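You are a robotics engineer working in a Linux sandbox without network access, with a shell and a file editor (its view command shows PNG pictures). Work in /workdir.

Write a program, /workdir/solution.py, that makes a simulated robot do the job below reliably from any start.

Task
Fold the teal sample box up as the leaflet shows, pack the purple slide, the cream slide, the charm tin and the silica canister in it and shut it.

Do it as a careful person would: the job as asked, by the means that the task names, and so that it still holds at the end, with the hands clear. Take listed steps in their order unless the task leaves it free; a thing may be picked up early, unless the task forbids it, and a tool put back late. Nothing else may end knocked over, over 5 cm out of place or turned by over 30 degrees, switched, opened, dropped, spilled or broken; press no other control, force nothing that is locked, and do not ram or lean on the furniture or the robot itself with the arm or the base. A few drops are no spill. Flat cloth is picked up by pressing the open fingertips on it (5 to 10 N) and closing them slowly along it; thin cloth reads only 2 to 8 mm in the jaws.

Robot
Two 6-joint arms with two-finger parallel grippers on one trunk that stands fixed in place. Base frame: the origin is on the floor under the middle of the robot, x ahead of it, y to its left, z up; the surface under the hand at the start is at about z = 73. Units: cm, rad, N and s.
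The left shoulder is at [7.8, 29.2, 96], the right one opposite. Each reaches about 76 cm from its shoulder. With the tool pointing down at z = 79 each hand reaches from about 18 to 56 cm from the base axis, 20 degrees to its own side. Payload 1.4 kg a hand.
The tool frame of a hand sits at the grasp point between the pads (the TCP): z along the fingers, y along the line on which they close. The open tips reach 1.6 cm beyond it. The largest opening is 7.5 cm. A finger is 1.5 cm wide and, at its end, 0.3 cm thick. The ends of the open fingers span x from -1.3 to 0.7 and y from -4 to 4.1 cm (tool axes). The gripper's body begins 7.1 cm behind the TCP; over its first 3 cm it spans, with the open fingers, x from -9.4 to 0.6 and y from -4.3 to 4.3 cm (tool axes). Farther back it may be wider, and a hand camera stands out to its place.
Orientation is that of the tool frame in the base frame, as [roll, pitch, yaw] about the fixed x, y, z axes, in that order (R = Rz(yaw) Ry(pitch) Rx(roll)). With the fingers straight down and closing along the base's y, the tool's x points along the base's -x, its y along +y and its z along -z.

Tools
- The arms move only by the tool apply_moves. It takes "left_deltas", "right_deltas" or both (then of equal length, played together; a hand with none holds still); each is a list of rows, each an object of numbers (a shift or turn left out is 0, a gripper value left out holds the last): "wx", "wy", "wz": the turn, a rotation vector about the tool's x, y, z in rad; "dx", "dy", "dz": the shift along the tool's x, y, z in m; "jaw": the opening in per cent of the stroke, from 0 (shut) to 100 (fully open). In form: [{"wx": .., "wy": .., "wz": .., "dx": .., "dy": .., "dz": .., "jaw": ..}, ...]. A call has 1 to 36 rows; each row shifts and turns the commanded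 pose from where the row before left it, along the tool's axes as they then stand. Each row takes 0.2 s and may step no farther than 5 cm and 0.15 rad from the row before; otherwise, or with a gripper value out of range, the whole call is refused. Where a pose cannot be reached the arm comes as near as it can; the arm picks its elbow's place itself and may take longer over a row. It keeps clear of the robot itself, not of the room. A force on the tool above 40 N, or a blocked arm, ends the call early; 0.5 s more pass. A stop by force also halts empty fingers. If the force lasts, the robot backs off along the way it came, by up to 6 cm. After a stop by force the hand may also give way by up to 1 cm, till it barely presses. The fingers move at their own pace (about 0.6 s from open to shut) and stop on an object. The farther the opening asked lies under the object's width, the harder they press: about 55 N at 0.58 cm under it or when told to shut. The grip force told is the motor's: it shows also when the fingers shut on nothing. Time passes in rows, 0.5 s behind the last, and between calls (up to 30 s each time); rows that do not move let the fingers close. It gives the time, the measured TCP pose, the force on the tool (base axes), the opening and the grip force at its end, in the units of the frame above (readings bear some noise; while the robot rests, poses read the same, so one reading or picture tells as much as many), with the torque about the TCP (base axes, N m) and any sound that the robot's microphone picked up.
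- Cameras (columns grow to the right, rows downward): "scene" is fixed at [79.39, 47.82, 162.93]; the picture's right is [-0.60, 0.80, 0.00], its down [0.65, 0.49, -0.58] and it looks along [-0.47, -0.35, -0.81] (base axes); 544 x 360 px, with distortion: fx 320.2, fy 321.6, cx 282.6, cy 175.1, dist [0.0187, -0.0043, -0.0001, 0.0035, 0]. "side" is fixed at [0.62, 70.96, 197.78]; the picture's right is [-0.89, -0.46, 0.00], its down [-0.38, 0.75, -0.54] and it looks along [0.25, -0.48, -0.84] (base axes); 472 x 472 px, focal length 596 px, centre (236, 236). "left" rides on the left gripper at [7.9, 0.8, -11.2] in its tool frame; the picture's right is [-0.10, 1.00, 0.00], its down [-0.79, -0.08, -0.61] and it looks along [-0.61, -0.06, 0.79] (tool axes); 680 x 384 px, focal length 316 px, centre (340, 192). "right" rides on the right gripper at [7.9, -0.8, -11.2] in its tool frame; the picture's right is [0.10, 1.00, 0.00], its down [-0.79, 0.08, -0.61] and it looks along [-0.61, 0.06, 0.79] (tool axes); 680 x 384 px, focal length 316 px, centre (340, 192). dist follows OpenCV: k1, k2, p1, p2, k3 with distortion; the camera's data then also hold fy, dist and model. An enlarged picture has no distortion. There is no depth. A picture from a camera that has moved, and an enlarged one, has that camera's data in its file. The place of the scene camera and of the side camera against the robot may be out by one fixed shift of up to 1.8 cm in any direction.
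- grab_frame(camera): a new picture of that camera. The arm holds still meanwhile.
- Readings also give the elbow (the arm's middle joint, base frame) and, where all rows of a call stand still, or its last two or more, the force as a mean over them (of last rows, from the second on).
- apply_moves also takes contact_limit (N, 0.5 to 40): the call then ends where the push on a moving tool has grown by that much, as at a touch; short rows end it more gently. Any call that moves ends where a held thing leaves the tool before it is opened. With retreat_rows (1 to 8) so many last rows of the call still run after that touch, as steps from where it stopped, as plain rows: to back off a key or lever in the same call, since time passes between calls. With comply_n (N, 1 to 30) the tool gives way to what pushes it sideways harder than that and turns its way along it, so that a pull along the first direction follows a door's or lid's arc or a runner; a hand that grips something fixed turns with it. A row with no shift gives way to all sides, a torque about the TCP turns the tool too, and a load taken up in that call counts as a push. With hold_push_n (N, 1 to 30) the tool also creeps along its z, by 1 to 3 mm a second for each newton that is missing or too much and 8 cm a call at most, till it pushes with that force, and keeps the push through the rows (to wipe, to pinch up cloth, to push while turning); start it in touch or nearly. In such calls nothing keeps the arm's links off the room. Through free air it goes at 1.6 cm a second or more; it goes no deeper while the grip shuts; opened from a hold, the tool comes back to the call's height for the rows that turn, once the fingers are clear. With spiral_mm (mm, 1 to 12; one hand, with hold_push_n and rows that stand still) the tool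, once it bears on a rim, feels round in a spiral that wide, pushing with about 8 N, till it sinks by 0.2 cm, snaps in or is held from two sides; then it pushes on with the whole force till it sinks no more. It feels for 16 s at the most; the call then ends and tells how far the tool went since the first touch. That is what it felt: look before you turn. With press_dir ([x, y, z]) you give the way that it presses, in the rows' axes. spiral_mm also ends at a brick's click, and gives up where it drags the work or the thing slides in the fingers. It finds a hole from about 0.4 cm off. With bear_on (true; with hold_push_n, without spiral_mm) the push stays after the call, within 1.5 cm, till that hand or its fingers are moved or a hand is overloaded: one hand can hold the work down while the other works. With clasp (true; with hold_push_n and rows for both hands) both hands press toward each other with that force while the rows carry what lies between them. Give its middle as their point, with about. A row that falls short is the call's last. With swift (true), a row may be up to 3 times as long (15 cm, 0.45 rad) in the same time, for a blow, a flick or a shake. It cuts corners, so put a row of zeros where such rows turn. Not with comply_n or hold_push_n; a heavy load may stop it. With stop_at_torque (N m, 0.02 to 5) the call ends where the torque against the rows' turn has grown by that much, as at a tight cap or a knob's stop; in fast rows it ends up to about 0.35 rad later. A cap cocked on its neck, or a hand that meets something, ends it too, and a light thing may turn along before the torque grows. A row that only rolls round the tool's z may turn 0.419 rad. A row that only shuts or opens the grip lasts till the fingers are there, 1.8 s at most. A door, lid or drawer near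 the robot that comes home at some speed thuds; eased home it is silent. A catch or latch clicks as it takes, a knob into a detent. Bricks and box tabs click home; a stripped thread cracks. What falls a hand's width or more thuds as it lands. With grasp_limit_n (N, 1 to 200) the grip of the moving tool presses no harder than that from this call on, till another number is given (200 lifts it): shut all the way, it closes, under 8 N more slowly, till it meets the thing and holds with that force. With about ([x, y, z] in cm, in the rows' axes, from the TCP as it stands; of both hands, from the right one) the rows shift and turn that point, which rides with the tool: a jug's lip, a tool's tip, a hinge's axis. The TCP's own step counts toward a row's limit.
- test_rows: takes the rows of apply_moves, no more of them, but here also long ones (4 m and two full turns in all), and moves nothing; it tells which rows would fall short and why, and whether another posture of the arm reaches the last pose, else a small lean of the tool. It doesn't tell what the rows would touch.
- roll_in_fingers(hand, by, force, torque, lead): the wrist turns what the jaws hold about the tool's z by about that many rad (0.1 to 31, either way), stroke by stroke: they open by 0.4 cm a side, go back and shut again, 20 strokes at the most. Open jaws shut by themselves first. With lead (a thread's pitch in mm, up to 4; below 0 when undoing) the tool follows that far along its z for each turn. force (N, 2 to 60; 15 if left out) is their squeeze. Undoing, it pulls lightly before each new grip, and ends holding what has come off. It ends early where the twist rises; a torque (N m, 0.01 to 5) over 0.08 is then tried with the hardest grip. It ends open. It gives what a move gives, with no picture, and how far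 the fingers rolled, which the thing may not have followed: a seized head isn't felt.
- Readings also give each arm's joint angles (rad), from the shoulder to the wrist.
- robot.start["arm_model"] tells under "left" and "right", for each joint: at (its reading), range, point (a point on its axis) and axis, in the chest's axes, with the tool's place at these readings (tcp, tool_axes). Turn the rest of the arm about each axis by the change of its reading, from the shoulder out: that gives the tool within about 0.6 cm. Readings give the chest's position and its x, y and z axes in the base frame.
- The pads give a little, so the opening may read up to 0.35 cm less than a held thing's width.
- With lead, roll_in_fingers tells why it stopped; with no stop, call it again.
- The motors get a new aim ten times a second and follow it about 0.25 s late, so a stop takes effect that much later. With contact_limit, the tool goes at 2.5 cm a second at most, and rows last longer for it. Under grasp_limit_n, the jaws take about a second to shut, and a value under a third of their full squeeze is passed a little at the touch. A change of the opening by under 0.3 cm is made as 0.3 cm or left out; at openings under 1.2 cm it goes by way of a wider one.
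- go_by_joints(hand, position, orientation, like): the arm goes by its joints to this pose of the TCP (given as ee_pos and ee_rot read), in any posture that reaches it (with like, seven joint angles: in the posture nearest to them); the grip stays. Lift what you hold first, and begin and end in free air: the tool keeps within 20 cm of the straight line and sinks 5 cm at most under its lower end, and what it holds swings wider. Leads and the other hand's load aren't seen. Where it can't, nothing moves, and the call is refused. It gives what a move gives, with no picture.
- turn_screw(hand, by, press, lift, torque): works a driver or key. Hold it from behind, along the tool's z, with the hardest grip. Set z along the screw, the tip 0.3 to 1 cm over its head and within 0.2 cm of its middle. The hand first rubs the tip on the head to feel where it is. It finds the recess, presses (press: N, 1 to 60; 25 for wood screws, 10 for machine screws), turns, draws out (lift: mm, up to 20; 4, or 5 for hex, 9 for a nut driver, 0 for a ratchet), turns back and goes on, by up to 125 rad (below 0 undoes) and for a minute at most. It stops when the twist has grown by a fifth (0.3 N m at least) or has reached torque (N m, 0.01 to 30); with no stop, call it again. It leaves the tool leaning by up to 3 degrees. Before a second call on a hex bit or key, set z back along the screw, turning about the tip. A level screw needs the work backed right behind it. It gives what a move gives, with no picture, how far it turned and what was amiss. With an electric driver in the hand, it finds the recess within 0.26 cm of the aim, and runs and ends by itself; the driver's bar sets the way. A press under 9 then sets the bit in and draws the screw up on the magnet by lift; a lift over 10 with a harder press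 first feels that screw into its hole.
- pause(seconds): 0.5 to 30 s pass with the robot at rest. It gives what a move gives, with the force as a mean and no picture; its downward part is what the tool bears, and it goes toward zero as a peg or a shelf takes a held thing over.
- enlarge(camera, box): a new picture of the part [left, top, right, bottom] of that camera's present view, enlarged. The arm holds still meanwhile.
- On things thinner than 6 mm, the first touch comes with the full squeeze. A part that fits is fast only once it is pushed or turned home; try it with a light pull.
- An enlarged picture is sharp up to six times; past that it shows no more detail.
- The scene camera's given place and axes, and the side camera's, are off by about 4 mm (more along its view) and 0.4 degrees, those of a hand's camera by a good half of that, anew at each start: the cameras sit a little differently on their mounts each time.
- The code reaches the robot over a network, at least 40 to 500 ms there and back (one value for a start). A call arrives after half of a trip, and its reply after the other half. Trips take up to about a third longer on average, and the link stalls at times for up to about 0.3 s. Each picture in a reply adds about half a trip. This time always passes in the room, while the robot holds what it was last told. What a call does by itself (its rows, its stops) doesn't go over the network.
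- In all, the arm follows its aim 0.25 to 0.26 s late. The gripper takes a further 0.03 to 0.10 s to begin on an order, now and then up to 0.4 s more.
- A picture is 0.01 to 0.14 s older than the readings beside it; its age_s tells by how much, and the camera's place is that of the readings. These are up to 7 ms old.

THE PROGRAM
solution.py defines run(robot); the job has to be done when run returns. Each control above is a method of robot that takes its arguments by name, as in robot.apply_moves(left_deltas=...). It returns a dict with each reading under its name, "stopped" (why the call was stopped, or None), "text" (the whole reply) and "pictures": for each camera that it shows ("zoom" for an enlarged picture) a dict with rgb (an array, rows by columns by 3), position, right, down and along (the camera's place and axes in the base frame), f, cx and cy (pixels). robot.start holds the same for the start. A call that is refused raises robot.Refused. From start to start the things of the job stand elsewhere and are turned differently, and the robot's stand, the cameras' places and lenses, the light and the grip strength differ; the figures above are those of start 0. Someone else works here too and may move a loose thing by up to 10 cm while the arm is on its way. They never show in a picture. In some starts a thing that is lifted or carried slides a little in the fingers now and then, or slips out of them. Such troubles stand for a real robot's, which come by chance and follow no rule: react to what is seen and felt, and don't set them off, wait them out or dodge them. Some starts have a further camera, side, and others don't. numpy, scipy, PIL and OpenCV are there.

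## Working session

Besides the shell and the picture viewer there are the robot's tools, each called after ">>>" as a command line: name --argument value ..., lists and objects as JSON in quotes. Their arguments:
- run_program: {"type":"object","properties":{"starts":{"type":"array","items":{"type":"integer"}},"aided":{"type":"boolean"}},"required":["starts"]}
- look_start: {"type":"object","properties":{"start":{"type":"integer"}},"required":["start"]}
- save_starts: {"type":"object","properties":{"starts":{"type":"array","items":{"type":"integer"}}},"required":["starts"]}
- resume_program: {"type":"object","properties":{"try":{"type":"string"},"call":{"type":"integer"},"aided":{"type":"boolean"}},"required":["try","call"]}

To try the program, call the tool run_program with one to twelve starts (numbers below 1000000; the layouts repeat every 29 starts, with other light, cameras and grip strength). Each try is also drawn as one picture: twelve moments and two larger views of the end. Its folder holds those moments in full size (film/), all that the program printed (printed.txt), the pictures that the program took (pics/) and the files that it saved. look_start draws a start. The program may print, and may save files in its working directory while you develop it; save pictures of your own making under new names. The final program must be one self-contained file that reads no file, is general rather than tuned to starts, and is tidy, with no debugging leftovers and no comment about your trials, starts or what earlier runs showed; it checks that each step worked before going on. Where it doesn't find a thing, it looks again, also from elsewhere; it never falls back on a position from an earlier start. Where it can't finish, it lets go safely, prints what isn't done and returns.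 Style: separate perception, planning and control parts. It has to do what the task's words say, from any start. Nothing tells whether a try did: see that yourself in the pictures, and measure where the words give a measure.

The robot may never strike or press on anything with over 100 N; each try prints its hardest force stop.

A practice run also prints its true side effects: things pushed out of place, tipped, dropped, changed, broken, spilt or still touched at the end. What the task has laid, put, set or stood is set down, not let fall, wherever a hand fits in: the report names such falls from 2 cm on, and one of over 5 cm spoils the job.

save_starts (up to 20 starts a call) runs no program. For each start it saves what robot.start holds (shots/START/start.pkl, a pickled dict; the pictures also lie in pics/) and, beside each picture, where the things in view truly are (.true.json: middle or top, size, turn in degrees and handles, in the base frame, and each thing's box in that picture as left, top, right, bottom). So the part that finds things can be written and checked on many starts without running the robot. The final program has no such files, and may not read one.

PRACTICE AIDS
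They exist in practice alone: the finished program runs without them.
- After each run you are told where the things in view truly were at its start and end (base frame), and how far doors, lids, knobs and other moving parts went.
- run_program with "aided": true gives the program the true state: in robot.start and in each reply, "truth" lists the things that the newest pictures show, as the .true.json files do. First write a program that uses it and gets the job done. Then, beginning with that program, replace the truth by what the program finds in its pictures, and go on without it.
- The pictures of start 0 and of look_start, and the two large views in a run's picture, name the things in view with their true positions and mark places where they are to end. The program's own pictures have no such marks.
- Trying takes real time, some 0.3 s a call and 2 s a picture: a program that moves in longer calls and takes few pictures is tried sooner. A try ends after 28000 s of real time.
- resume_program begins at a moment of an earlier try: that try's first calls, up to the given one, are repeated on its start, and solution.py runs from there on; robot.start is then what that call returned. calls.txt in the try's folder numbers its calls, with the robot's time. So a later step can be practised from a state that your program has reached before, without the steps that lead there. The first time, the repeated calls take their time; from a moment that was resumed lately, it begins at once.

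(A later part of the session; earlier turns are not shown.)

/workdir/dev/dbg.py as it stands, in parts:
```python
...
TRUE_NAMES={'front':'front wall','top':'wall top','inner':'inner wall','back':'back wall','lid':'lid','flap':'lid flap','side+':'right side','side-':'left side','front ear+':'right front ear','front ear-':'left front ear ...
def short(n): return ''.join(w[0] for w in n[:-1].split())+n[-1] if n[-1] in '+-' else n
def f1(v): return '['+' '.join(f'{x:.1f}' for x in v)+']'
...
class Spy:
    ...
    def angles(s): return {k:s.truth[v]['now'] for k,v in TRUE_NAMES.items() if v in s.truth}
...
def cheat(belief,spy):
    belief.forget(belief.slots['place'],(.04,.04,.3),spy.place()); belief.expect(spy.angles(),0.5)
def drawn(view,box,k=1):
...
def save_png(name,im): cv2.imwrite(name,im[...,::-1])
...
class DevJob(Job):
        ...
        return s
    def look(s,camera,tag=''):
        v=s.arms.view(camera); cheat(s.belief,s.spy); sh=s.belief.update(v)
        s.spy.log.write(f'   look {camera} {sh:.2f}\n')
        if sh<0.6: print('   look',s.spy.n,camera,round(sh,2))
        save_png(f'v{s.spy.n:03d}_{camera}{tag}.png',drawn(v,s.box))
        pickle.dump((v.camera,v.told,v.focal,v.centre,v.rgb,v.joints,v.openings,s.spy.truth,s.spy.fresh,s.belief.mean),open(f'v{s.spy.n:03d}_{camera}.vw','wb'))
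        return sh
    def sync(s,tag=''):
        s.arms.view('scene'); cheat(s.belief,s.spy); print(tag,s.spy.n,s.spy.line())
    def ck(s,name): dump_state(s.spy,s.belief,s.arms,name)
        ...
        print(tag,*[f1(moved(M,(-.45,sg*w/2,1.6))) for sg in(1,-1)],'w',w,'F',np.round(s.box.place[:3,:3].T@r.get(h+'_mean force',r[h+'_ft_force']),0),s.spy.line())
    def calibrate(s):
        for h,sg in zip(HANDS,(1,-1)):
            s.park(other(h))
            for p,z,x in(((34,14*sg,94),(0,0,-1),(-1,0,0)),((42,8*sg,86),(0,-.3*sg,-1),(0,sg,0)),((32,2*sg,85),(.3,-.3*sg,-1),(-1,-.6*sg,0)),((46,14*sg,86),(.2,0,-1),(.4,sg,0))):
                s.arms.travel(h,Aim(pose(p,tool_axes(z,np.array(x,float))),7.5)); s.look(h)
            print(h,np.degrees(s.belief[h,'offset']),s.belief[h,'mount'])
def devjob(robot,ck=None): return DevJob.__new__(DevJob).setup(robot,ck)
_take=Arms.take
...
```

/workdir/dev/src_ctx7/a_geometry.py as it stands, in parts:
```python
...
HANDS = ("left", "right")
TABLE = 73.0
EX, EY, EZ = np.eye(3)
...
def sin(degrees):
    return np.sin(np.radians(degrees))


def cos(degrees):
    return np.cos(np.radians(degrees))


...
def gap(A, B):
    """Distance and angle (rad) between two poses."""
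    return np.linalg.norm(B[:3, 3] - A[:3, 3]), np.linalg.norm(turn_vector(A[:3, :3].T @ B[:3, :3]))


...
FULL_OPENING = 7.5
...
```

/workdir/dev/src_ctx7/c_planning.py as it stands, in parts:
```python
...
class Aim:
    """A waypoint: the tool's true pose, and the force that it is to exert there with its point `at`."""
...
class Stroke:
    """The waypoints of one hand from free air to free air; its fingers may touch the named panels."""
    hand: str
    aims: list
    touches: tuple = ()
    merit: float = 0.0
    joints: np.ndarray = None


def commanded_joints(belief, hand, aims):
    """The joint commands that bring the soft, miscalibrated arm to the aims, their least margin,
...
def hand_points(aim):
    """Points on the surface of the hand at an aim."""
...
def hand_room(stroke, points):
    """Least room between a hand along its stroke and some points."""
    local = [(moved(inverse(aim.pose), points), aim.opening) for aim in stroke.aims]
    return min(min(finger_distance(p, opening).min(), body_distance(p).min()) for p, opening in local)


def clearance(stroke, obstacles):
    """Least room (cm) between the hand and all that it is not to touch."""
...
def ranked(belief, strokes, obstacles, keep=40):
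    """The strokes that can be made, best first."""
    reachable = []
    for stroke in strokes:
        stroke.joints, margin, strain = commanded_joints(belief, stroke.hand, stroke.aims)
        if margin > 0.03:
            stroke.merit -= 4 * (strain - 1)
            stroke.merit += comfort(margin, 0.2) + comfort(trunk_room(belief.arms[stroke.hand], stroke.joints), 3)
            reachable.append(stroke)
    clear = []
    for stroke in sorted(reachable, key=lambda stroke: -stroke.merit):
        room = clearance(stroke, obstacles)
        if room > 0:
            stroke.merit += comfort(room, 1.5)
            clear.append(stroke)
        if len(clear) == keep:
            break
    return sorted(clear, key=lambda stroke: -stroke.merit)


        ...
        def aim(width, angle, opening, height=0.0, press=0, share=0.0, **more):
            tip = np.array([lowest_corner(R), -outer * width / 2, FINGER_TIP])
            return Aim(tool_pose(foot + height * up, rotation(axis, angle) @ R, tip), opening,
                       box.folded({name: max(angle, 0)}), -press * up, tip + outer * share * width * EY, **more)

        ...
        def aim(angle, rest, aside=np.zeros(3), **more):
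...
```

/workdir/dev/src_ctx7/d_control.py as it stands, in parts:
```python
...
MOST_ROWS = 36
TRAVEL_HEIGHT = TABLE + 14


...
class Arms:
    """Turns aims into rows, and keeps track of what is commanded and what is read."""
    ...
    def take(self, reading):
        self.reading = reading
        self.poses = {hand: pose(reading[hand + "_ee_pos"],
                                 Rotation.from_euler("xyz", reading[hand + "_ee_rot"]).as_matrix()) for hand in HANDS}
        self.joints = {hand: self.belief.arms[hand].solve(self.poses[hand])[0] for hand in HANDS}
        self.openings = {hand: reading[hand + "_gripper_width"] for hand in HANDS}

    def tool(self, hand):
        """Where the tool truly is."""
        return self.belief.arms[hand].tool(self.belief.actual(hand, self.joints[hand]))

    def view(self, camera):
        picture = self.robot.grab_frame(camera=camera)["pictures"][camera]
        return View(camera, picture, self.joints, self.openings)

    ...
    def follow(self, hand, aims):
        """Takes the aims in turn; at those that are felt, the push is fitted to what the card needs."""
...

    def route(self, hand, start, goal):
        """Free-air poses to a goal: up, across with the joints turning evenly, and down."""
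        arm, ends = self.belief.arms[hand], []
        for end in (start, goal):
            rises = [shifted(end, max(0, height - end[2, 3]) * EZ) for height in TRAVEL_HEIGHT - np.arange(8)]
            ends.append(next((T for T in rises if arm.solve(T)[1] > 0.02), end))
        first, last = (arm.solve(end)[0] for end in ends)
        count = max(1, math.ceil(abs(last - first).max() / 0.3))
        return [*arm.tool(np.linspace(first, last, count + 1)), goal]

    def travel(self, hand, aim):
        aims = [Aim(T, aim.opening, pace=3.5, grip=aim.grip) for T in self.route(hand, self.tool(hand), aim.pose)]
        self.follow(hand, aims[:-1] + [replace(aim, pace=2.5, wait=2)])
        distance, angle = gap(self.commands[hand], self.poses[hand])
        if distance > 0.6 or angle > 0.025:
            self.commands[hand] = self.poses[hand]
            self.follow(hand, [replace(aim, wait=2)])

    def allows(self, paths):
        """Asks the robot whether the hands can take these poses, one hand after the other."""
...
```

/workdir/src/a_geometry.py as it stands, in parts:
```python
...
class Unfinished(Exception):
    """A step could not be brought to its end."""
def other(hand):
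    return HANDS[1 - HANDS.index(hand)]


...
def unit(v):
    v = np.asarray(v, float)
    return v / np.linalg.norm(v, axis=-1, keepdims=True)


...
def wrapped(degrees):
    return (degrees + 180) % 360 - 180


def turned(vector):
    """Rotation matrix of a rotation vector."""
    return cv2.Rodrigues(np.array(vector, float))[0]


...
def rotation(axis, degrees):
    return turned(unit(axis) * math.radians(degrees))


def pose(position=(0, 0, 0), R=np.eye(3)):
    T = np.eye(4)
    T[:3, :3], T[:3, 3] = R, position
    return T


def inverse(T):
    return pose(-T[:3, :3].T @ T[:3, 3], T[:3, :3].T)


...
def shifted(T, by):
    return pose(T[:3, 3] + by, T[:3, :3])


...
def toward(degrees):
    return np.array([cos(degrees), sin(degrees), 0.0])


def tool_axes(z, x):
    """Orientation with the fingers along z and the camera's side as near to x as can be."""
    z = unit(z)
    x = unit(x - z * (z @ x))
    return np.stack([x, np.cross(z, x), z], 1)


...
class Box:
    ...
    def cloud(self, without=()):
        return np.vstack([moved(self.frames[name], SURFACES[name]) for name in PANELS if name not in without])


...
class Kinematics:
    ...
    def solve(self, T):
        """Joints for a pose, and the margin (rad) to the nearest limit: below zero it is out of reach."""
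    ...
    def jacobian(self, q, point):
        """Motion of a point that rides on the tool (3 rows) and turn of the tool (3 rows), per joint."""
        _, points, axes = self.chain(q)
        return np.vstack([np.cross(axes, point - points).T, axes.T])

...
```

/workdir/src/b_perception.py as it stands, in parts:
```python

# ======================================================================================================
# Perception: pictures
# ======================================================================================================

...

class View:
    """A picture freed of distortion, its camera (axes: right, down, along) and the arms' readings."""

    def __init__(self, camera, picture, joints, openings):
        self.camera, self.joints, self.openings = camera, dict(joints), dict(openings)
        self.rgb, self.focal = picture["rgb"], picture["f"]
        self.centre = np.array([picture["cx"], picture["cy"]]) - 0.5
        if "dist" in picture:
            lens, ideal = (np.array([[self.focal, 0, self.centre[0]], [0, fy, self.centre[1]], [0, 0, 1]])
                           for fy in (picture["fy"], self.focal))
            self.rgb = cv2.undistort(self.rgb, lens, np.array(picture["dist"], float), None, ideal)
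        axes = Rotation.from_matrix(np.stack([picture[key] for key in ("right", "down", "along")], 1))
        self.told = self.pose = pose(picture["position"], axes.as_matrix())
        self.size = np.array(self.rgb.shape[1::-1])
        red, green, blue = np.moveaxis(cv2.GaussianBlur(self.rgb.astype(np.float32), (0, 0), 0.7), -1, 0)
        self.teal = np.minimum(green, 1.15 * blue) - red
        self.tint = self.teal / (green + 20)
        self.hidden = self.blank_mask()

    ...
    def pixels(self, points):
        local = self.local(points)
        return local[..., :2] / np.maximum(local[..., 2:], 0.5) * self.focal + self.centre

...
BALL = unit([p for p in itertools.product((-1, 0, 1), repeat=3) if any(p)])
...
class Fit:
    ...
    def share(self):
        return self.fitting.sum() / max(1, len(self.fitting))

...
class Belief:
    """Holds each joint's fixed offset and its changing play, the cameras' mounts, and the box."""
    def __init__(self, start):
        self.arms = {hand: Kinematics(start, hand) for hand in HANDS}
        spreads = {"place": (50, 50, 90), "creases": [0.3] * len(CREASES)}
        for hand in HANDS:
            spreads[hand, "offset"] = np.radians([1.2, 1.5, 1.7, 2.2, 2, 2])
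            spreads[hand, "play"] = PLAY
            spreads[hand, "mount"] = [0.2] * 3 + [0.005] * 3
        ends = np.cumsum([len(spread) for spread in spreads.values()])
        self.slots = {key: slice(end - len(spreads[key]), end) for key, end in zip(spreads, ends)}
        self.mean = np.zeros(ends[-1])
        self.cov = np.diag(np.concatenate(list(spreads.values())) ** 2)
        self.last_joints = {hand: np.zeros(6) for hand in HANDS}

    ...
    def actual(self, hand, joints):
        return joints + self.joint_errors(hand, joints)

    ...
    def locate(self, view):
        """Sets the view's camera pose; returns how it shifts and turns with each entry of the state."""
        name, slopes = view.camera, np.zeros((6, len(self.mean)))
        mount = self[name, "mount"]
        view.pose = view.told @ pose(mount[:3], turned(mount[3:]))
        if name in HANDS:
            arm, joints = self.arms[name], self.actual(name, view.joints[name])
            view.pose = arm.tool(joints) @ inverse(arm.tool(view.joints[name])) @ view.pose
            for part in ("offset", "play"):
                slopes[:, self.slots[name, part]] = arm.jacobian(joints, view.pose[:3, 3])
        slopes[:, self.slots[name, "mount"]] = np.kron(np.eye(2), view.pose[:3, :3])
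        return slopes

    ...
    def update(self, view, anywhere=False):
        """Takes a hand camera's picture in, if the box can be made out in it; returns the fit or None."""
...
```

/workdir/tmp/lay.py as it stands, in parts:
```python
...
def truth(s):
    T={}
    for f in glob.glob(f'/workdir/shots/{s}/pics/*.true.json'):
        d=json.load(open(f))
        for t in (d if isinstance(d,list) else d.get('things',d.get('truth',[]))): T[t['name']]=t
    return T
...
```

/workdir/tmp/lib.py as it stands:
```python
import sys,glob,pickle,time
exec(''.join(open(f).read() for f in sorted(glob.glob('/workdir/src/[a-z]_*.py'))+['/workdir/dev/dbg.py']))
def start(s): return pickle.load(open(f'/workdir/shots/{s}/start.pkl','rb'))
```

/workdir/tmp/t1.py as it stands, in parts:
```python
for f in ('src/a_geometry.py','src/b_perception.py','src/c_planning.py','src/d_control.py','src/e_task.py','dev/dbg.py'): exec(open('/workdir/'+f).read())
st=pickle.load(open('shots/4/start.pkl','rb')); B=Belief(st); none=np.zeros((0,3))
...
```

View /workdir/tmp/a.png

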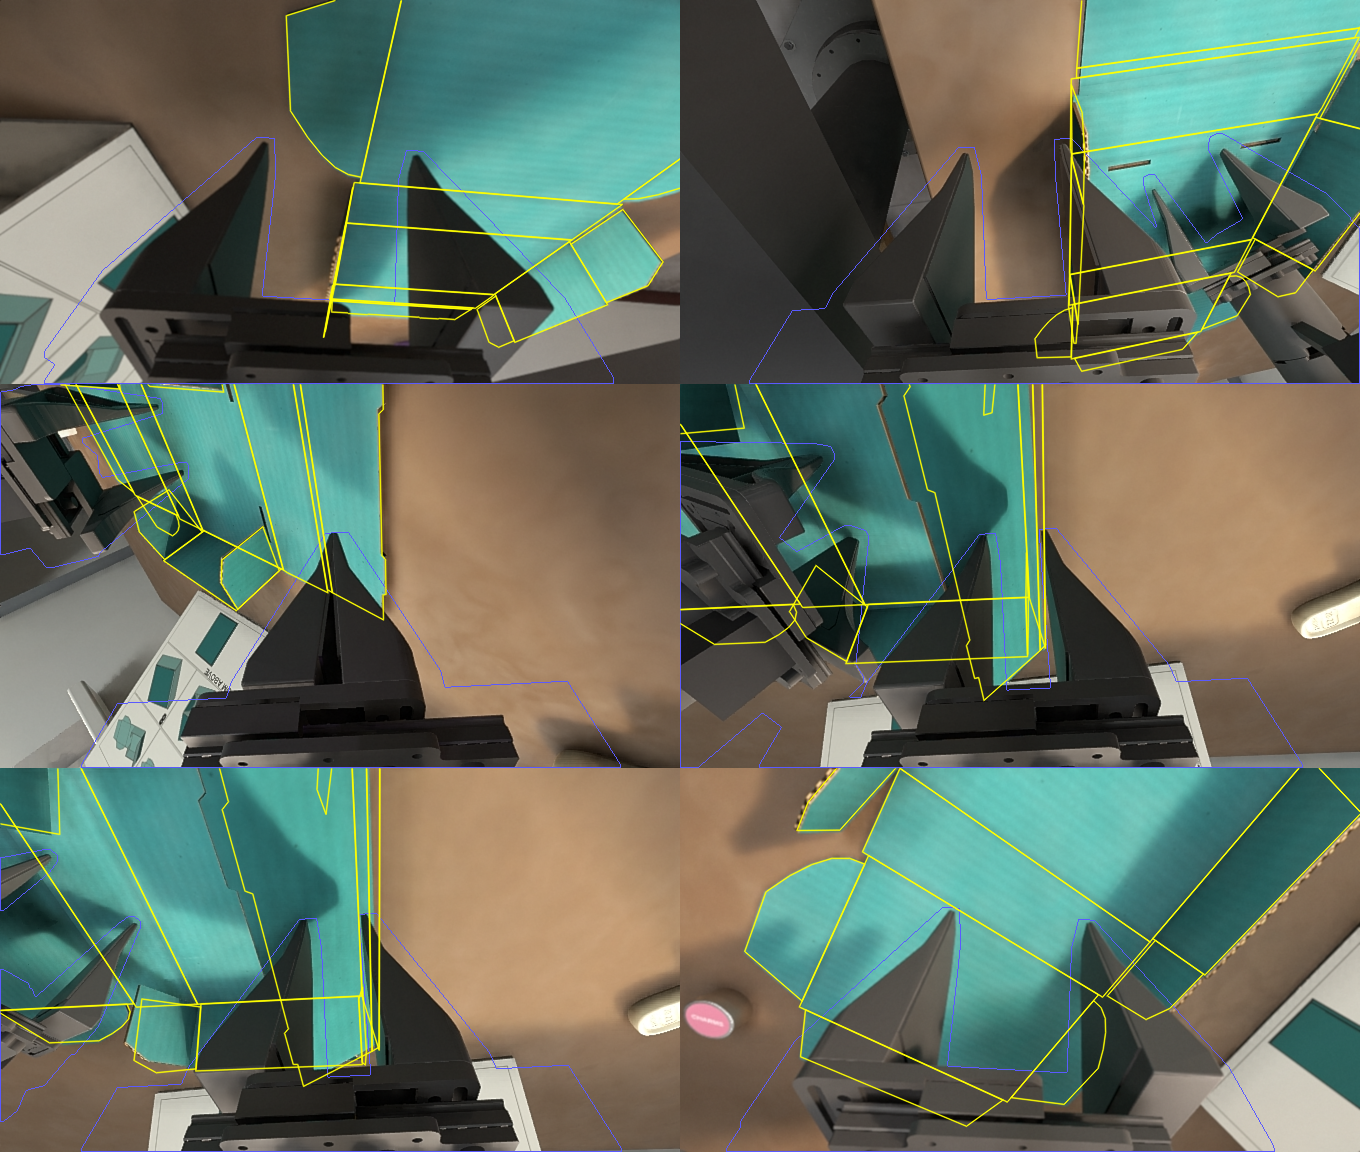

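```bash
cd /workdir && python3 - <<'E'
s=open('src/c_planning.py').read()
s=s.replace('''# ======================================================================================================
# Planning: the ways to fold
''','''def route(arm, start, goal, obstacles):
    """Free-air poses from one pose to another: up, across with the joints turning evenly, and down."""
    def above(end, height):
        inward = unit((arm.foot - end[:3, 3]) * (1, 1, 0))
        rises = np.array([shifted(end, max(0, height - less - end[2, 3]) * EZ + pull * inward)
                          for less in (0, 3, 6) for pull in (0, 2, 4, 7)] + [end])
        return rises[np.argmax(np.append(arm.solve(rises[:-1])[1] > 0.03, True))]

    best = None
    for height in TABLE + np.array([12, 16, 21, 26, 32]):
        first, last = (arm.solve(above(end, height))[0] for end in (start, goal))
        poses = arm.tool(np.linspace(first, last, 2 + int(abs(last - first).max() / 0.2)))
        room = min(hand_room(Stroke("", [Aim(T, opening) for T in poses]), obstacles) for opening in (0, FULL_OPENING))
        if best is None or room > best[0] + 0.3:
            best = room, [*poses, goal]
        if room > 3:
            break
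    return best[1]


SIGHT_LINES = np.array([toward(bearing) * cos(elevation) + EZ * sin(elevation) for elevation in (85, 72, 60, 48)
                        for bearing in range(0, 360, 90 if elevation > 80 else 30)])


def viewing_strokes(belief, box, points, context, distances, liking):
    """Poses from which a hand's camera sees the points, and as much of their context, past its own fingers.

    `liking` gives the merits of directions from the points to the camera.
    """
    middle = points.mean(0)
    views = list(itertools.product(SIGHT_LINES, distances, range(0, 360, 30)))
    cameras = np.array([pose(middle + distance * line, tool_axes(-line, toward(roll + 1)) @ rotation(EX, -19))
                        for line, distance, roll in views])

    def shown(some):
        local = np.einsum("cpi,cij->cpj", some - cameras[:, None, :3, 3], cameras[:, :3, :3])
        u, v = np.moveaxis(local[..., :2] / np.maximum(local[..., 2:], 1), -1, 0)
        return ((abs(u) < 0.98) & (abs(v) < 0.56) & ((v < -0.17) | (abs(u) > 0.48 + 1.1 * v))).mean(1)

    merits = 3 * shown(points) + shown(context) + liking(np.array([line for line, _, _ in views]))
    for hand in HANDS:
        tools = cameras @ inverse(belief.cameras[hand])
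        joints, margin = belief.arms[hand].solve(tools)
        worth = np.where((margin > 0.1) & (tools[:, 2, 3] > TABLE + 7), merits - abs(joints[:, 4:]).sum(1) / 12, -np.inf)
        for i in np.argsort(-worth)[:40]:
            if np.isfinite(worth[i]):
                yield Stroke(hand, [Aim(tools[i], FULL_OPENING, box)], merit=worth[i], margin=2.5)


# ======================================================================================================
# Planning: the ways to fold
''')
s=s.replace('''    merit: float = 0.0
    joints''','''    merit: float = 0.0
    margin: float = 0.0  # room that it needs beyond the usual
    joints''')
s=s.replace('room = clearance(stroke, obstacles)\n','room = clearance(stroke, obstacles) - stroke.margin\n')
open('src/c_planning.py','w').write(s)

s=open('src/b_perception.py').read()
s=s.replace('''        spreads = {"place"''','''        self.cameras = {hand: inverse(read_pose(start, hand)) @ camera_pose(start["pictures"][hand]) for hand in HANDS}
        spreads = {"place"''')
a=s.index('class View:'); b=s.index('        self.size = ')
s=s[:a]+'''def read_pose(reading, hand):
    return pose(reading[hand + "_ee_pos"], Rotation.from_euler("xyz", reading[hand + "_ee_rot"]).as_matrix())


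def camera_pose(picture):
    axes = Rotation.from_matrix(np.stack([picture[key] for key in ("right", "down", "along")], 1))
    return pose(picture["position"], axes.as_matrix())


class View:
    """A hand camera's picture, its pose (axes: right, down, along) and the arms' readings."""

    def __init__(self, camera, picture, joints, openings):
        self.camera, self.joints, self.openings = camera, dict(joints), dict(openings)
        self.rgb, self.focal = picture["rgb"], picture["f"]
        self.centre = np.array([picture["cx"], picture["cy"]]) - 0.5
        if "dist" in picture:
            lens, ideal = (np.array([[self.focal, 0, self.centre[0]], [0, fy, self.centre[1]], [0, 0, 1]])
                           for fy in (picture["fy"], self.focal))
            self.rgb = cv2.undistort(self.rgb, lens, np.array(picture["dist"], float), None, ideal)
        self.told = self.pose = camera_pose(picture)
'''+s[b:]
s=s.replace('''        name, slopes = view.camera, np.zeros((6, len(self.mean)))
        mount = self[name, "mount"]
        view.pose = view.told @ pose(mount[:3], turned(mount[3:]))
        if name in HANDS:
            arm, joints = self.arms[name], self.actual(name, view.joints[name])
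            view.pose = arm.tool(joints) @ inverse(arm.tool(view.joints[name])) @ view.pose
            for part in ("offset", "play"):
                slopes[:, self.slots[name, part]] = arm.jacobian(joints, view.pose[:3, 3])
        slopes[:, self.slots[name, "mount"]] =''','''        hand, slopes = view.camera, np.zeros((6, len(self.mean)))
        arm, joints, mount = self.arms[hand], self.actual(hand, view.joints[hand]), self[hand, "mount"]
        view.pose = arm.tool(joints) @ inverse(arm.tool(view.joints[hand])) @ view.told @ pose(mount[:3], turned(mount[3:]))
        for part in ("offset", "play"):
            slopes[:, self.slots[hand, part]] = arm.jacobian(joints, view.pose[:3, 3])
        slopes[:, self.slots[hand, "mount"]] =''')
open('src/b_perception.py','w').write(s)

s=open('src/d_control.py').read()
s=s.replace('''{hand: pose(reading[hand + "_ee_pos"],
                                 Rotation.from_euler("xyz", reading[hand + "_ee_rot"]).as_matrix()) for hand in HANDS}''','{hand: read_pose(reading, hand) for hand in HANDS}')
a=s.index('    def route('); b=s.index('        self.follow(hand, aims[:-1]')
s=s[:a]+'''    def travel(self, hand, poses, aim):
        """Takes a hand through free air to an aim."""
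        aims = [Aim(T, aim.opening, pace=4, grip=aim.grip) for T in poses]
'''+s[b:]
s=s.replace('TRAVEL_HEIGHT = TABLE + 14\n','')
open('src/d_control.py','w').write(s)
E
grep -h dist start0/pics/000_left.json shots/*/pics/*left.json | head -2
cat > src/e_task.py <<'E'


# ======================================================================================================
# The task
# ======================================================================================================

SIDES = dict(zip(HANDS, (1, -1)))
PARKED = {hand: pose((30, 36 * s, 98), tool_axes(-EZ, -EX)) for hand, s in SIDES.items()}
OVERLOOKS = [((32, 12, 106), (-0.1, 0, -1), (-1, 0, 0)), ((42, 16, 102), (0.15, -0.2, -1), (0, 1, 0)),
             ((36, 8, 90), (0.2, -0.3, -1), (-1, -0.6, 0)), ((46, 24, 102), (0.25, 0.1, -1), (0, -1, 0)),
             ((50, 34, 100), (0.4, 0, -1), (-1, 0, 0)), ((30, 38, 104), (-0.1, 0, -1), (-1, 0, 0))]


class Job:
    def __init__(self, robot):
        self.belief = Belief(robot.start)
        self.arms = Arms(robot, self.belief)
        self.obstacles = np.zeros((0, 3))

    @property
    def box(self):
        return self.belief.box

    def look(self, hand, anywhere=False):
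        self.view = self.arms.view(hand)
        return self.belief.update(self.view, anywhere)

    def route(self, hand, start, goal):
        idle = Aim(self.arms.tool(other(hand)), self.arms.openings[other(hand)])
        return route(self.belief.arms[hand], start, goal, np.vstack([self.box.cloud(), self.obstacles, hand_points(idle)]))

    def go(self, hand, aim):
        self.arms.travel(hand, self.route(hand, self.arms.tool(hand), aim.pose), aim)

    def park(self, hand):
        if gap(self.arms.tool(hand), PARKED[hand])[0] > 3:
            self.go(hand, Aim(PARKED[hand], FULL_OPENING))

    def survey(self):
        """Finds the blank, and learns the arms' errors from it."""
        views, found = [], False
        for hand, side in SIDES.items():
            self.park(other(hand))
            for place, fingers, camera in np.array(OVERLOOKS) * (1, side, 1):
                self.go(hand, Aim(pose(place, tool_axes(fingers, camera)), FULL_OPENING))
                found = bool(self.look(hand, not found)) or found
                views.append(self.view)
        return views

    def path(self, stroke, most, back=True):
        """The poses of a stroke, with the way there and back, thinned out."""
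        hand = stroke.hand
        there = self.route(hand, self.arms.tool(hand), stroke.aims[0].pose)[:-1]
        home = self.route(hand, stroke.aims[-1].pose, PARKED[hand]) if back else []
        aims = [Aim(T, 0) for T in there] + stroke.aims + [Aim(T, 0) for T in home]
        poses = self.belief.arms[hand].tool(commanded_joints(self.belief, hand, aims)[0])
        return list(poses[np.unique(np.linspace(0, len(poses) - 1, most).round().astype(int))])

    def choose(self, strokes):
        for stroke in ranked(self.belief, strokes, self.obstacles, 12):
            self.park(other(stroke.hand))
            if self.arms.allows({stroke.hand: self.path(stroke, 30)}):
                return stroke
        raise Unfinished("no way to reach")
E
python3 - <<'E'
s=open('/workdir/dev/dbg.py').read()
a=s.index('    def look(s,camera'); b=s.index('    def sync(')
s=s[:a]+'''    def look(s,hand,*a,**k):
        fit=Job.look(s,hand,*a,**k); v=s.view
        e=s.belief['place']-s.spy.place() if 'box' in s.spy.truth else np.zeros(3); e[2]=wrapped(e[2])
        t=s.spy.angles(); bad=' '.join(f"{short(n)}{s.box.angles[n]:.0f}/{t[n]:.0f}" for n in t if TRUE_NAMES[n] in s.spy.fresh and abs(t[n]-s.box.angles[n])>3)
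        s.spy.log.write(f"{s.spy.n} LOOK {hand} {fit.share() if fit else -1:.2f} n{fit.fitting.sum() if fit else 0} err{f1(e)} {bad}\\n")
        cv2.imwrite(f'v{s.spy.n:03d}_{hand}.jpg',drawn(v,s.box)[...,::-1])
        pickle.dump((v.camera,v.told,v.focal,v.centre,v.rgb,v.joints,v.openings,s.spy.truth,s.spy.fresh,s.belief.mean),open(f'v{s.spy.n:03d}_{hand}.vw','wb'))
        return fit
'''+s[b:]
a=s.index('    def calibrate(s)'); b=s.index('def devjob(')
s=s[:a]+s[b:]
s=s.replace("s.arms.view('scene'); cheat(s.belief,s.spy); print","s.spy.grab_frame(camera='scene'); print")
open('/workdir/dev/dbg.py','w').write(s)
E
cat > dev/y1.py <<'E'
ITEMS=('purple slide','cream slide','charm tin','silica canister')
def run(robot):
    j=devjob(robot); j.survey(); j.ck('survey')
    print([l.split(' ',2)[2].strip() for l in open('log.txt') if 'LOOK' in l])
    for n in ITEMS:
        c=np.array(j.spy.truth[n]['centre']); pts=c+BALL*(5 if 'slide' in n else 2)
        st=j.choose(viewing_strokes(j.belief,j.box,pts,j.box.cloud()[::30],(20,26),lambda d:3*d[:,2]))
        j.go(st.hand,st.aims[0]); j.look(st.hand)
        if 'slide' in n:
            u=j.view.pixels(c); z=j.spy.enlarge(camera=st.hand,box=[int(max(0,u[0]-150)),0,int(min(680,u[0]+150)),200]); save_png(n[:4]+'.png',z['pictures']['zoom']['rgb'])
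E
./mk.sh dev/y1.py; du -sh runs; df -h /workdir | tail -1
```

```text
1.1G	runs
/dev/vda        252G  2.6G   79G   4% /
```

>>> run_program --starts '[11,18,24]' --aided true

```text
start 11: the program crashed; ended at 4 s after 2 calls; force stops 0; side effects: none; picture: runs/082_start11/film.png
truly, at the start (base frame, cm): teal sample box middle [49.9, 10.1, 73.1], turned 158.0 degrees; purple slide middle [46.6, 49.1, 75.2], turned 26.0 degrees; teal sample box inside top [49.9, 10.0, 73.3], turned 158.0 degrees; cream slide middle [71.4, 46.0, 75.2], turned -132.0 degrees; charm tin middle [66.8, -7.3, 74.1], turned 130.0 degrees; silica canister middle [73.4, -11.3, 74.5], turned -54.0 degrees; teal sample box right front ear middle [41.2, 24.8, 73.1], turned to -0.0 degrees (shut 90.0, open 0.0); teal sample box right side middle [37.3, 15.3, 73.1], turned to -0.0 degrees (shut 90.0, open 0.0); teal sample box right back ear middle [33.5, 5.8, 73.1], turned to 0.0 degrees (shut 90.0, open 0.0); teal sample box front wall middle [54.0, 20.0, 73.1], turned to -0.0 degrees (shut 90.0, open 0.0); teal sample box wall top middle [55.2, 23.0, 73.1], turned to -0.0 degrees (shut 90.0, open 0.0); teal sample box lid flap middle [38.4, -18.0, 73.1], turned to 0.0 degrees (shut 90.0, open 0.0); teal sample box inner wall middle [56.4, 26.0, 73.1], turned to -0.0 degrees (shut 90.0, open 0.0); teal sample box back wall middle [45.9, 0.3, 73.1], turned to -0.0 degrees (shut 90.0, open 0.0); teal sample box right lid wing middle [30.4, -4.7, 73.1], turned to 0.0 degrees (shut 90.0, open 0.0); teal sample box left lid wing middle [53.5, -14.1, 73.1], turned to 0.0 degrees (shut 90.0, open 0.0)
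truly, at the end (base frame, cm): teal sample box middle [49.9, 10.1, 73.1], turned 158.0 degrees; purple slide middle [46.6, 49.1, 75.2], turned 26.0 degrees; teal sample box inside top [49.9, 10.0, 73.3], turned 158.0 degrees; cream slide middle [71.4, 46.0, 75.2], turned -132.0 degrees; charm tin middle [66.8, -7.3, 74.1], turned 130.0 degrees; silica canister middle [73.4, -11.3, 74.5], turned -54.0 degrees; teal sample box right side middle [37.3, 15.3, 73.1], turned to -0.0 degrees (shut 90.0, open 0.0); teal sample box right front ear middle [41.2, 24.8, 73.1], turned to -0.0 degrees (shut 90.0, open 0.0); teal sample box right back ear middle [33.5, 5.8, 73.1], turned to 0.0 degrees (shut 90.0, open 0.0); teal sample box lid flap middle [38.4, -18.0, 73.1], turned to 0.0 degrees (shut 90.0, open 0.0); teal sample box front wall middle [54.0, 20.0, 73.1], turned to -0.0 degrees (shut 90.0, open 0.0); teal sample box back wall middle [45.9, 0.3, 73.1], turned to -0.0 degrees (shut 90.0, open 0.0); teal sample box wall top middle [55.2, 23.0, 73.1], turned to -0.0 degrees (shut 90.0, open 0.0); teal sample box right lid wing middle [30.4, -4.7, 73.1], turned to 0.0 degrees (shut 90.0, open 0.0); teal sample box inner wall middle [56.4, 26.0, 73.1], turned to -0.0 degrees (shut 90.0, open 0.0); teal sample box lid middle [42.1, -9.1, 73.1], turned to -0.0 degrees (shut 90.0, open 0.0)
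truly, parts that move: teal sample box right front ear turns from 90 (shut) to 0 (open) degrees: -0 at the start, -0 to -0 on the way, -0 at the end; teal sample box right side turns from 90 (shut) to 0 (open) degrees: -0 at the start, -0 to -0 on the way, -0 at the end; teal sample box right back ear turns from 90 (shut) to 0 (open) degrees: 0 at the start, 0 to 0 on the way, 0 at the end; teal sample box front wall turns from 90 (shut) to 0 (open) degrees: -0 at the start, -0 to -0 on the way, -0 at the end; teal sample box wall top turns from 90 (shut) to 0 (open) degrees: -0 at the start, -0 to -0 on the way, -0 at the end; teal sample box lid flap turns from 90 (shut) to 0 (open) degrees: 0 at the start, 0 to 0 on the way, 0 at the end; teal sample box inner wall turns from 90 (shut) to 0 (open) degrees: -0 at the start, -0 to -0 on the way, -0 at the end; teal sample box back wall turns from 90 (shut) to 0 (open) degrees: -0 at the start, -0 to -0 on the way, -0 at the end
   call 2 ['left hand out of reach, approached as far as the arm can: row 4 (row 4: joint 4 at its end (1 is at the shoulder); short by 2.0 cm and 0.017 rad)']
Traceback (most recent call last):
  File "solution.py", line 1633, in run
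    j=devjob(robot); j.survey(); j.ck('survey')
                     ~~~~~~~~^^
  File "solution.py", line 1479, in survey
    self.go(hand, Aim(pose(place, tool_axes(fingers, camera)), FULL_OPENING))
    ~~~~~~~^^^^^^^^^^^^^^^^^^^^^^^^^^^^^^^^^^^^^^^^^^^^^^^^^^^^^^^^^^^^^^^^^^
  File "solution.py", line 1467, in go
    self.arms.travel(hand, self.route(hand, self.arms.tool(hand), aim.pose), aim)
    ~~~~~~~~~~~~~~~~^^^^^^^^^^^^^^^^^^^^^^^^^^^^^^^^^^^^^^^^^^^^^^^^^^^^^^^^^^^^^
  File "solution.py", line 1418, in travel
    self.follow(hand, aims[:-1] + [replace(aim, pace=2.5, wait=2)])
    ~~~~~~~~~~~^^^^^^^^^^^^^^^^^^^^^^^^^^^^^^^^^^^^^^^^^^^^^^^^^^^^
  File "solution.py", line 1365, in follow
    self.pass_through({hand: batch})
    ~~~~~~~~~~~~~~~~~^^^^^^^^^^^^^^^
  File "solution.py", line 1376, in pass_through
    self.play(path, grip)
    ~~~~~~~~~^^^^^^^^^^^^
  File "solution.py", line 1391, in play
    raise Stopped(why)
<run_path>.Stopped: out of reach

start 18: the program crashed; ended at 6 s after 2 calls; force stops 0; side effects: none; picture: runs/082_start18/film.png
truly, at the start (base frame, cm): teal sample box middle [50.0, -9.1, 73.1], turned -17.0 degrees; purple slide middle [35.0, 34.2, 75.2], turned -167.0 degrees; teal sample box inside top [50.1, -8.9, 73.3], turned -17.0 degrees; cream slide middle [45.6, 29.7, 75.2], turned 161.0 degrees; charm tin middle [57.7, -43.4, 74.1], turned -103.0 degrees; silica canister middle [47.7, -42.6, 74.5], turned -82.0 degrees; gift tray middle [45.0, 55.0, 74.1], turned -90.0 degrees; folded teal t-shirt middle [51.3, 54.9, 74.4], turned -91.0 degrees; teal sample box left front ear middle [34.1, -15.0, 73.1], turned to -0.0 degrees (shut 90.0, open 0.0); teal sample box left side middle [37.0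, -5.2, 73.1], turned to 0.0 degrees (shut 90.0, open 0.0); teal sample box front wall middle [47.0, -19.3, 73.1], turned to -0.0 degrees (shut 90.0, open 0.0); teal sample box wall top middle [46.0, -22.4, 73.1], turned to -0.0 degrees (shut 90.0, open 0.0); teal sample box inner wall middle [45.1, -25.5, 73.1], turned to -0.0 degrees (shut 90.0, open 0.0); teal sample box left back ear middle [40.0, 4.7, 73.1], turned to 0.0 degrees (shut 90.0, open 0.0); teal sample box left lid wing middle [44.2, 14.7, 73.1], turned to 0.0 degrees (shut 90.0, open 0.0); teal sample box back wall middle [53.1, 1.1, 73.1], turned to -0.0 degrees (shut 90.0, open 0.0)
truly, at the end (base frame, cm): teal sample box middle [50.0, -9.1, 73.1], turned -17.0 degrees; purple slide middle [35.0, 34.2, 75.2], turned -167.0 degrees; teal sample box inside top [50.1, -8.9, 73.3], turned -17.0 degrees; cream slide middle [45.6, 29.7, 75.2], turned 161.0 degrees; charm tin middle [57.7, -43.4, 74.1], turned -103.0 degrees; silica canister middle [47.7, -42.6, 74.5], turned -82.0 degrees; teal sample box left lid wing middle [44.2, 14.7, 73.1], turned to 0.0 degrees (shut 90.0, open 0.0); teal sample box inner wall middle [45.1, -25.5, 73.1], turned to -0.0 degrees (shut 90.0, open 0.0); teal sample box wall top middle [46.0, -22.4, 73.1], turned to -0.0 degrees (shut 90.0, open 0.0); teal sample box left front ear middle [34.1, -15.0, 73.1], turned to -0.0 degrees (shut 90.0, open 0.0); teal sample box lid flap middle [58.9, 20.0, 73.1], turned to -0.0 degrees (shut 90.0, open 0.0); teal sample box front wall middle [47.0, -19.3, 73.1], turned to -0.0 degrees (shut 90.0, open 0.0); gift tray middle [45.0, 55.0, 74.1], turned -90.0 degrees; teal sample box lid middle [56.1, 10.7, 73.1], turned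 to 0.0 degrees (shut 90.0, open 0.0); teal sample box left back ear middle [40.0, 4.7, 73.1], turned to 0.0 degrees (shut 90.0, open 0.0); folded teal t-shirt middle [51.3, 54.9, 74.4], turned -91.0 degrees
truly, parts that move: teal sample box left front ear turns from 90 (shut) to 0 (open) degrees: -0 at the start, -0 to -0 on the way, -0 at the end; teal sample box left side turns from 90 (shut) to 0 (open) degrees: 0 at the start, 0 to 0 on the way, 0 at the end; teal sample box front wall turns from 90 (shut) to 0 (open) degrees: -0 at the start, -0 to -0 on the way, -0 at the end; teal sample box wall top turns from 90 (shut) to 0 (open) degrees: -0 at the start, -0 to -0 on the way, -0 at the end; teal sample box inner wall turns from 90 (shut) to 0 (open) degrees: -0 at the start, -0 to -0 on the way, -0 at the end; teal sample box left back ear turns from 90 (shut) to 0 (open) degrees: 0 at the start, 0 to 0 on the way, 0 at the end; teal sample box left lid wing turns from 90 (shut) to 0 (open) degrees: 0 at the start, 0 to 0 on the way, 0 at the end; teal sample box back wall turns from 90 (shut) to 0 (open) degrees: -0 at the start, -0 to -0 on the way, -0 at the end
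   call 2 ['left hand out of reach, approached as far as the arm can: row 9 (row 9: joint 4 at its end (1 is at the shoulder); short by 2.0 cm and 0.017 rad)']
Traceback (most recent call last):
  File "solution.py", line 1633, in run
    j=devjob(robot); j.survey(); j.ck('survey')
                     ~~~~~~~~^^
  File "solution.py", line 1479, in survey
    self.go(hand, Aim(pose(place, tool_axes(fingers, camera)), FULL_OPENING))
    ~~~~~~~^^^^^^^^^^^^^^^^^^^^^^^^^^^^^^^^^^^^^^^^^^^^^^^^^^^^^^^^^^^^^^^^^^
  File "solution.py", line 1467, in go
    self.arms.travel(hand, self.route(hand, self.arms.tool(hand), aim.pose), aim)
    ~~~~~~~~~~~~~~~~^^^^^^^^^^^^^^^^^^^^^^^^^^^^^^^^^^^^^^^^^^^^^^^^^^^^^^^^^^^^^
  File "solution.py", line 1418, in travel
    self.follow(hand, aims[:-1] + [replace(aim, pace=2.5, wait=2)])
    ~~~~~~~~~~~^^^^^^^^^^^^^^^^^^^^^^^^^^^^^^^^^^^^^^^^^^^^^^^^^^^^
  File "solution.py", line 1365, in follow
    self.pass_through({hand: batch})
    ~~~~~~~~~~~~~~~~~^^^^^^^^^^^^^^^
  File "solution.py", line 1376, in pass_through
    self.play(path, grip)
    ~~~~~~~~~^^^^^^^^^^^^
  File "solution.py", line 1391, in play
    raise Stopped(why)
<run_path>.Stopped: out of reach

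start 24: the program crashed; ended at 4 s after 2 calls; force stops 0; side effects: none; picture: runs/082_start24/film.png
truly, at the start (base frame, cm): teal sample box middle [49.6, -11.7, 73.1], turned 162.0 degrees; purple slide middle [41.3, 21.5, 75.2], turned 32.0 degrees; teal sample box inside top [49.6, -11.9, 73.3], turned 162.0 degrees; cream slide middle [74.6, 25.9, 75.2], turned 168.0 degrees; charm tin middle [41.4, -53.6, 74.1], turned -27.0 degrees; silica canister middle [33.2, -47.2, 74.5], turned -21.0 degrees; teal sample box right front ear middle [39.8, 2.2, 73.1], turned to -0.0 degrees (shut 90.0, open 0.0); teal sample box right side middle [36.6, -7.6, 73.1], turned to 0.0 degrees (shut 90.0, open 0.0); teal sample box right lid wing middle [31.3, -28.0, 73.1], turned to 0.0 degrees (shut 90.0, open 0.0); teal sample box right back ear middle [33.5, -17.3, 73.1], turned to 0.0 degrees (shut 90.0, open 0.0); teal sample box lid middle [43.3, -31.5, 73.1], turned to 0.0 degrees (shut 90.0, open 0.0); teal sample box back wall middle [46.3, -21.9, 73.1], turned to -0.0 degrees (shut 90.0, open 0.0); teal sample box lid flap middle [40.3, -40.6, 73.1], turned to -0.0 degrees (shut 90.0, open 0.0); teal sample box front wall middle [52.9, -1.6, 73.1], turned to -0.0 degrees (shut 90.0, open 0.0); teal sample box wall top middle [53.9, 1.5, 73.1], turned to -0.0 degrees (shut 90.0, open 0.0); teal sample box inner wall middle [54.9, 4.6, 73.1], turned to -0.0 degrees (shut 90.0, open 0.0)
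truly, at the end (base frame, cm): teal sample box middle [49.6, -11.7, 73.1], turned 162.0 degrees; purple slide middle [41.3, 21.5, 75.2], turned 32.0 degrees; teal sample box inside top [49.6, -11.9, 73.3], turned 162.0 degrees; cream slide middle [74.6, 25.9, 75.2], turned 168.0 degrees; charm tin middle [41.4, -53.6, 74.1], turned -27.0 degrees; silica canister middle [33.2, -47.2, 74.5], turned -21.0 degrees; teal sample box right lid wing middle [31.3, -28.0, 73.1], turned to 0.0 degrees (shut 90.0, open 0.0); teal sample box lid flap middle [40.3, -40.6, 73.1], turned to -0.0 degrees (shut 90.0, open 0.0); teal sample box lid middle [43.3, -31.5, 73.1], turned to 0.0 degrees (shut 90.0, open 0.0); teal sample box right front ear middle [39.8, 2.2, 73.1], turned to -0.0 degrees (shut 90.0, open 0.0); teal sample box right back ear middle [33.5, -17.3, 73.1], turned to 0.0 degrees (shut 90.0, open 0.0); teal sample box right side middle [36.6, -7.6, 73.1], turned to 0.0 degrees (shut 90.0, open 0.0); teal sample box back wall middle [46.3, -21.9, 73.1], turned to -0.0 degrees (shut 90.0, open 0.0); teal sample box left lid wing middle [55.0, -35.6, 73.1], turned to 0.0 degrees (shut 90.0, open 0.0); teal sample box front wall middle [52.9, -1.6, 73.1], turned to -0.0 degrees (shut 90.0, open 0.0); teal sample box wall top middle [53.9, 1.5, 73.1], turned to -0.0 degrees (shut 90.0, open 0.0)
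truly, parts that move: teal sample box right front ear turns from 90 (shut) to 0 (open) degrees: -0 at the start, -0 to -0 on the way, -0 at the end; teal sample box right side turns from 90 (shut) to 0 (open) degrees: 0 at the start, 0 to 0 on the way, 0 at the end; teal sample box right lid wing turns from 90 (shut) to 0 (open) degrees: 0 at the start, 0 to 0 on the way, 0 at the end; teal sample box right back ear turns from 90 (shut) to 0 (open) degrees: 0 at the start, 0 to 0 on the way, 0 at the end; teal sample box lid turns from 90 (shut) to 0 (open) degrees: 0 at the start, 0 to 0 on the way, 0 at the end; teal sample box back wall turns from 90 (shut) to 0 (open) degrees: -0 at the start, -0 to -0 on the way, -0 at the end; teal sample box lid flap turns from 90 (shut) to 0 (open) degrees: -0 at the start, -0 to -0 on the way, -0 at the end; teal sample box front wall turns from 90 (shut) to 0 (open) degrees: -0 at the start, -0 to -0 on the way, -0 at the end
   call 2 ['left hand out of reach, approached as far as the arm can: row 4 (row 4: joint 4 at its end (1 is at the shoulder); short by 2.2 cm and 0.017 rad)']
Traceback (most recent call last):
  File "solution.py", line 1633, in run
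    j=devjob(robot); j.survey(); j.ck('survey')
                     ~~~~~~~~^^
  File "solution.py", line 1479, in survey
    self.go(hand, Aim(pose(place, tool_axes(fingers, camera)), FULL_OPENING))
    ~~~~~~~^^^^^^^^^^^^^^^^^^^^^^^^^^^^^^^^^^^^^^^^^^^^^^^^^^^^^^^^^^^^^^^^^^
  File "solution.py", line 1467, in go
    self.arms.travel(hand, self.route(hand, self.arms.tool(hand), aim.pose), aim)
    ~~~~~~~~~~~~~~~~^^^^^^^^^^^^^^^^^^^^^^^^^^^^^^^^^^^^^^^^^^^^^^^^^^^^^^^^^^^^^
  File "solution.py", line 1418, in travel
    self.follow(hand, aims[:-1] + [replace(aim, pace=2.5, wait=2)])
    ~~~~~~~~~~~^^^^^^^^^^^^^^^^^^^^^^^^^^^^^^^^^^^^^^^^^^^^^^^^^^^^
  File "solution.py", line 1365, in follow
    self.pass_through({hand: batch})
    ~~~~~~~~~~~~~~~~~^^^^^^^^^^^^^^^
  File "solution.py", line 1376, in pass_through
    self.play(path, grip)
    ~~~~~~~~~^^^^^^^^^^^^
  File "solution.py", line 1391, in play
    raise Stopped(why)
<run_path>.Stopped: out of reach
```

```bash
cd /workdir && cat > tmp/r3.py <<'E'
exec(open('/workdir/tmp/lib.py').read())
b=Belief(start(4))
def m(p,z,x): return min(b.arms[h].solve(pose(np.array(p)*(1,s,1),tool_axes(np.array(z)*(1,s,1),np.array(x,float)*(1,s,1))))[1] for h,s in SIDES.items())
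for z in (98,102,106,110):
    print(z,[[round(float(m((x,22,z),(t,0,-1),(-1,0,0))),2) for t in (0,.2,.4,.6)] for x in (28,38,48)])
for o in [((30, 14, 102), (0.1, 0, -1), (-1, 0, 0)), ((44, 16, 104), (0.45, -0.35, -1), (0.3, 1, 0)),
             ((36, 8, 90), (0.2, -0.3, -1), (-1, -0.6, 0)), ((46, 26, 104), (0.5, 0.2, -1), (-0.2, -1, 0)),
             ((50, 34, 98), (0.4, 0, -1), (-1, 0, 0)), ((30, 38, 101), (0.05, 0, -1), (-1, 0, 0)),((30,36,98),(0,0,-1),(-1,0,0))]: print(o,round(m(*o),2))
E
python3 tmp/r3.py
```

```text
98 [[0.22, 0.38, 0.52, 0.65], [0.14, 0.37, 0.59, 0.78], [-0.32, 0.19, 0.5, 0.76]]
102 [[0.06, 0.22, 0.37, 0.5], [-0.03, 0.21, 0.43, 0.62], [-0.38, -0.04, 0.33, 0.59]]
106 [[-0.1, 0.06, 0.22, 0.35], [-0.23, 0.03, 0.27, 0.46], [-0.67, -0.31, 0.12, 0.42]]
110 [[-0.28, -0.11, 0.06, 0.2], [-0.62, -0.18, 0.08, 0.3], [-0.98, -0.58, -0.23, 0.21]]
((30, 14, 102), (0.1, 0, -1), (-1, 0, 0)) 0.12
((44, 16, 104), (0.45, -0.35, -1), (0.3, 1, 0)) 0.58
((36, 8, 90), (0.2, -0.3, -1), (-1, -0.6, 0)) 0.87
((46, 26, 104), (0.5, 0.2, -1), (-0.2, -1, 0)) 0.49
((50, 34, 98), (0.4, 0, -1), (-1, 0, 0)) 0.48
((30, 38, 101), (0.05, 0, -1), (-1, 0, 0)) 0.14
((30, 36, 98), (0, 0, -1), (-1, 0, 0)) 0.22
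```

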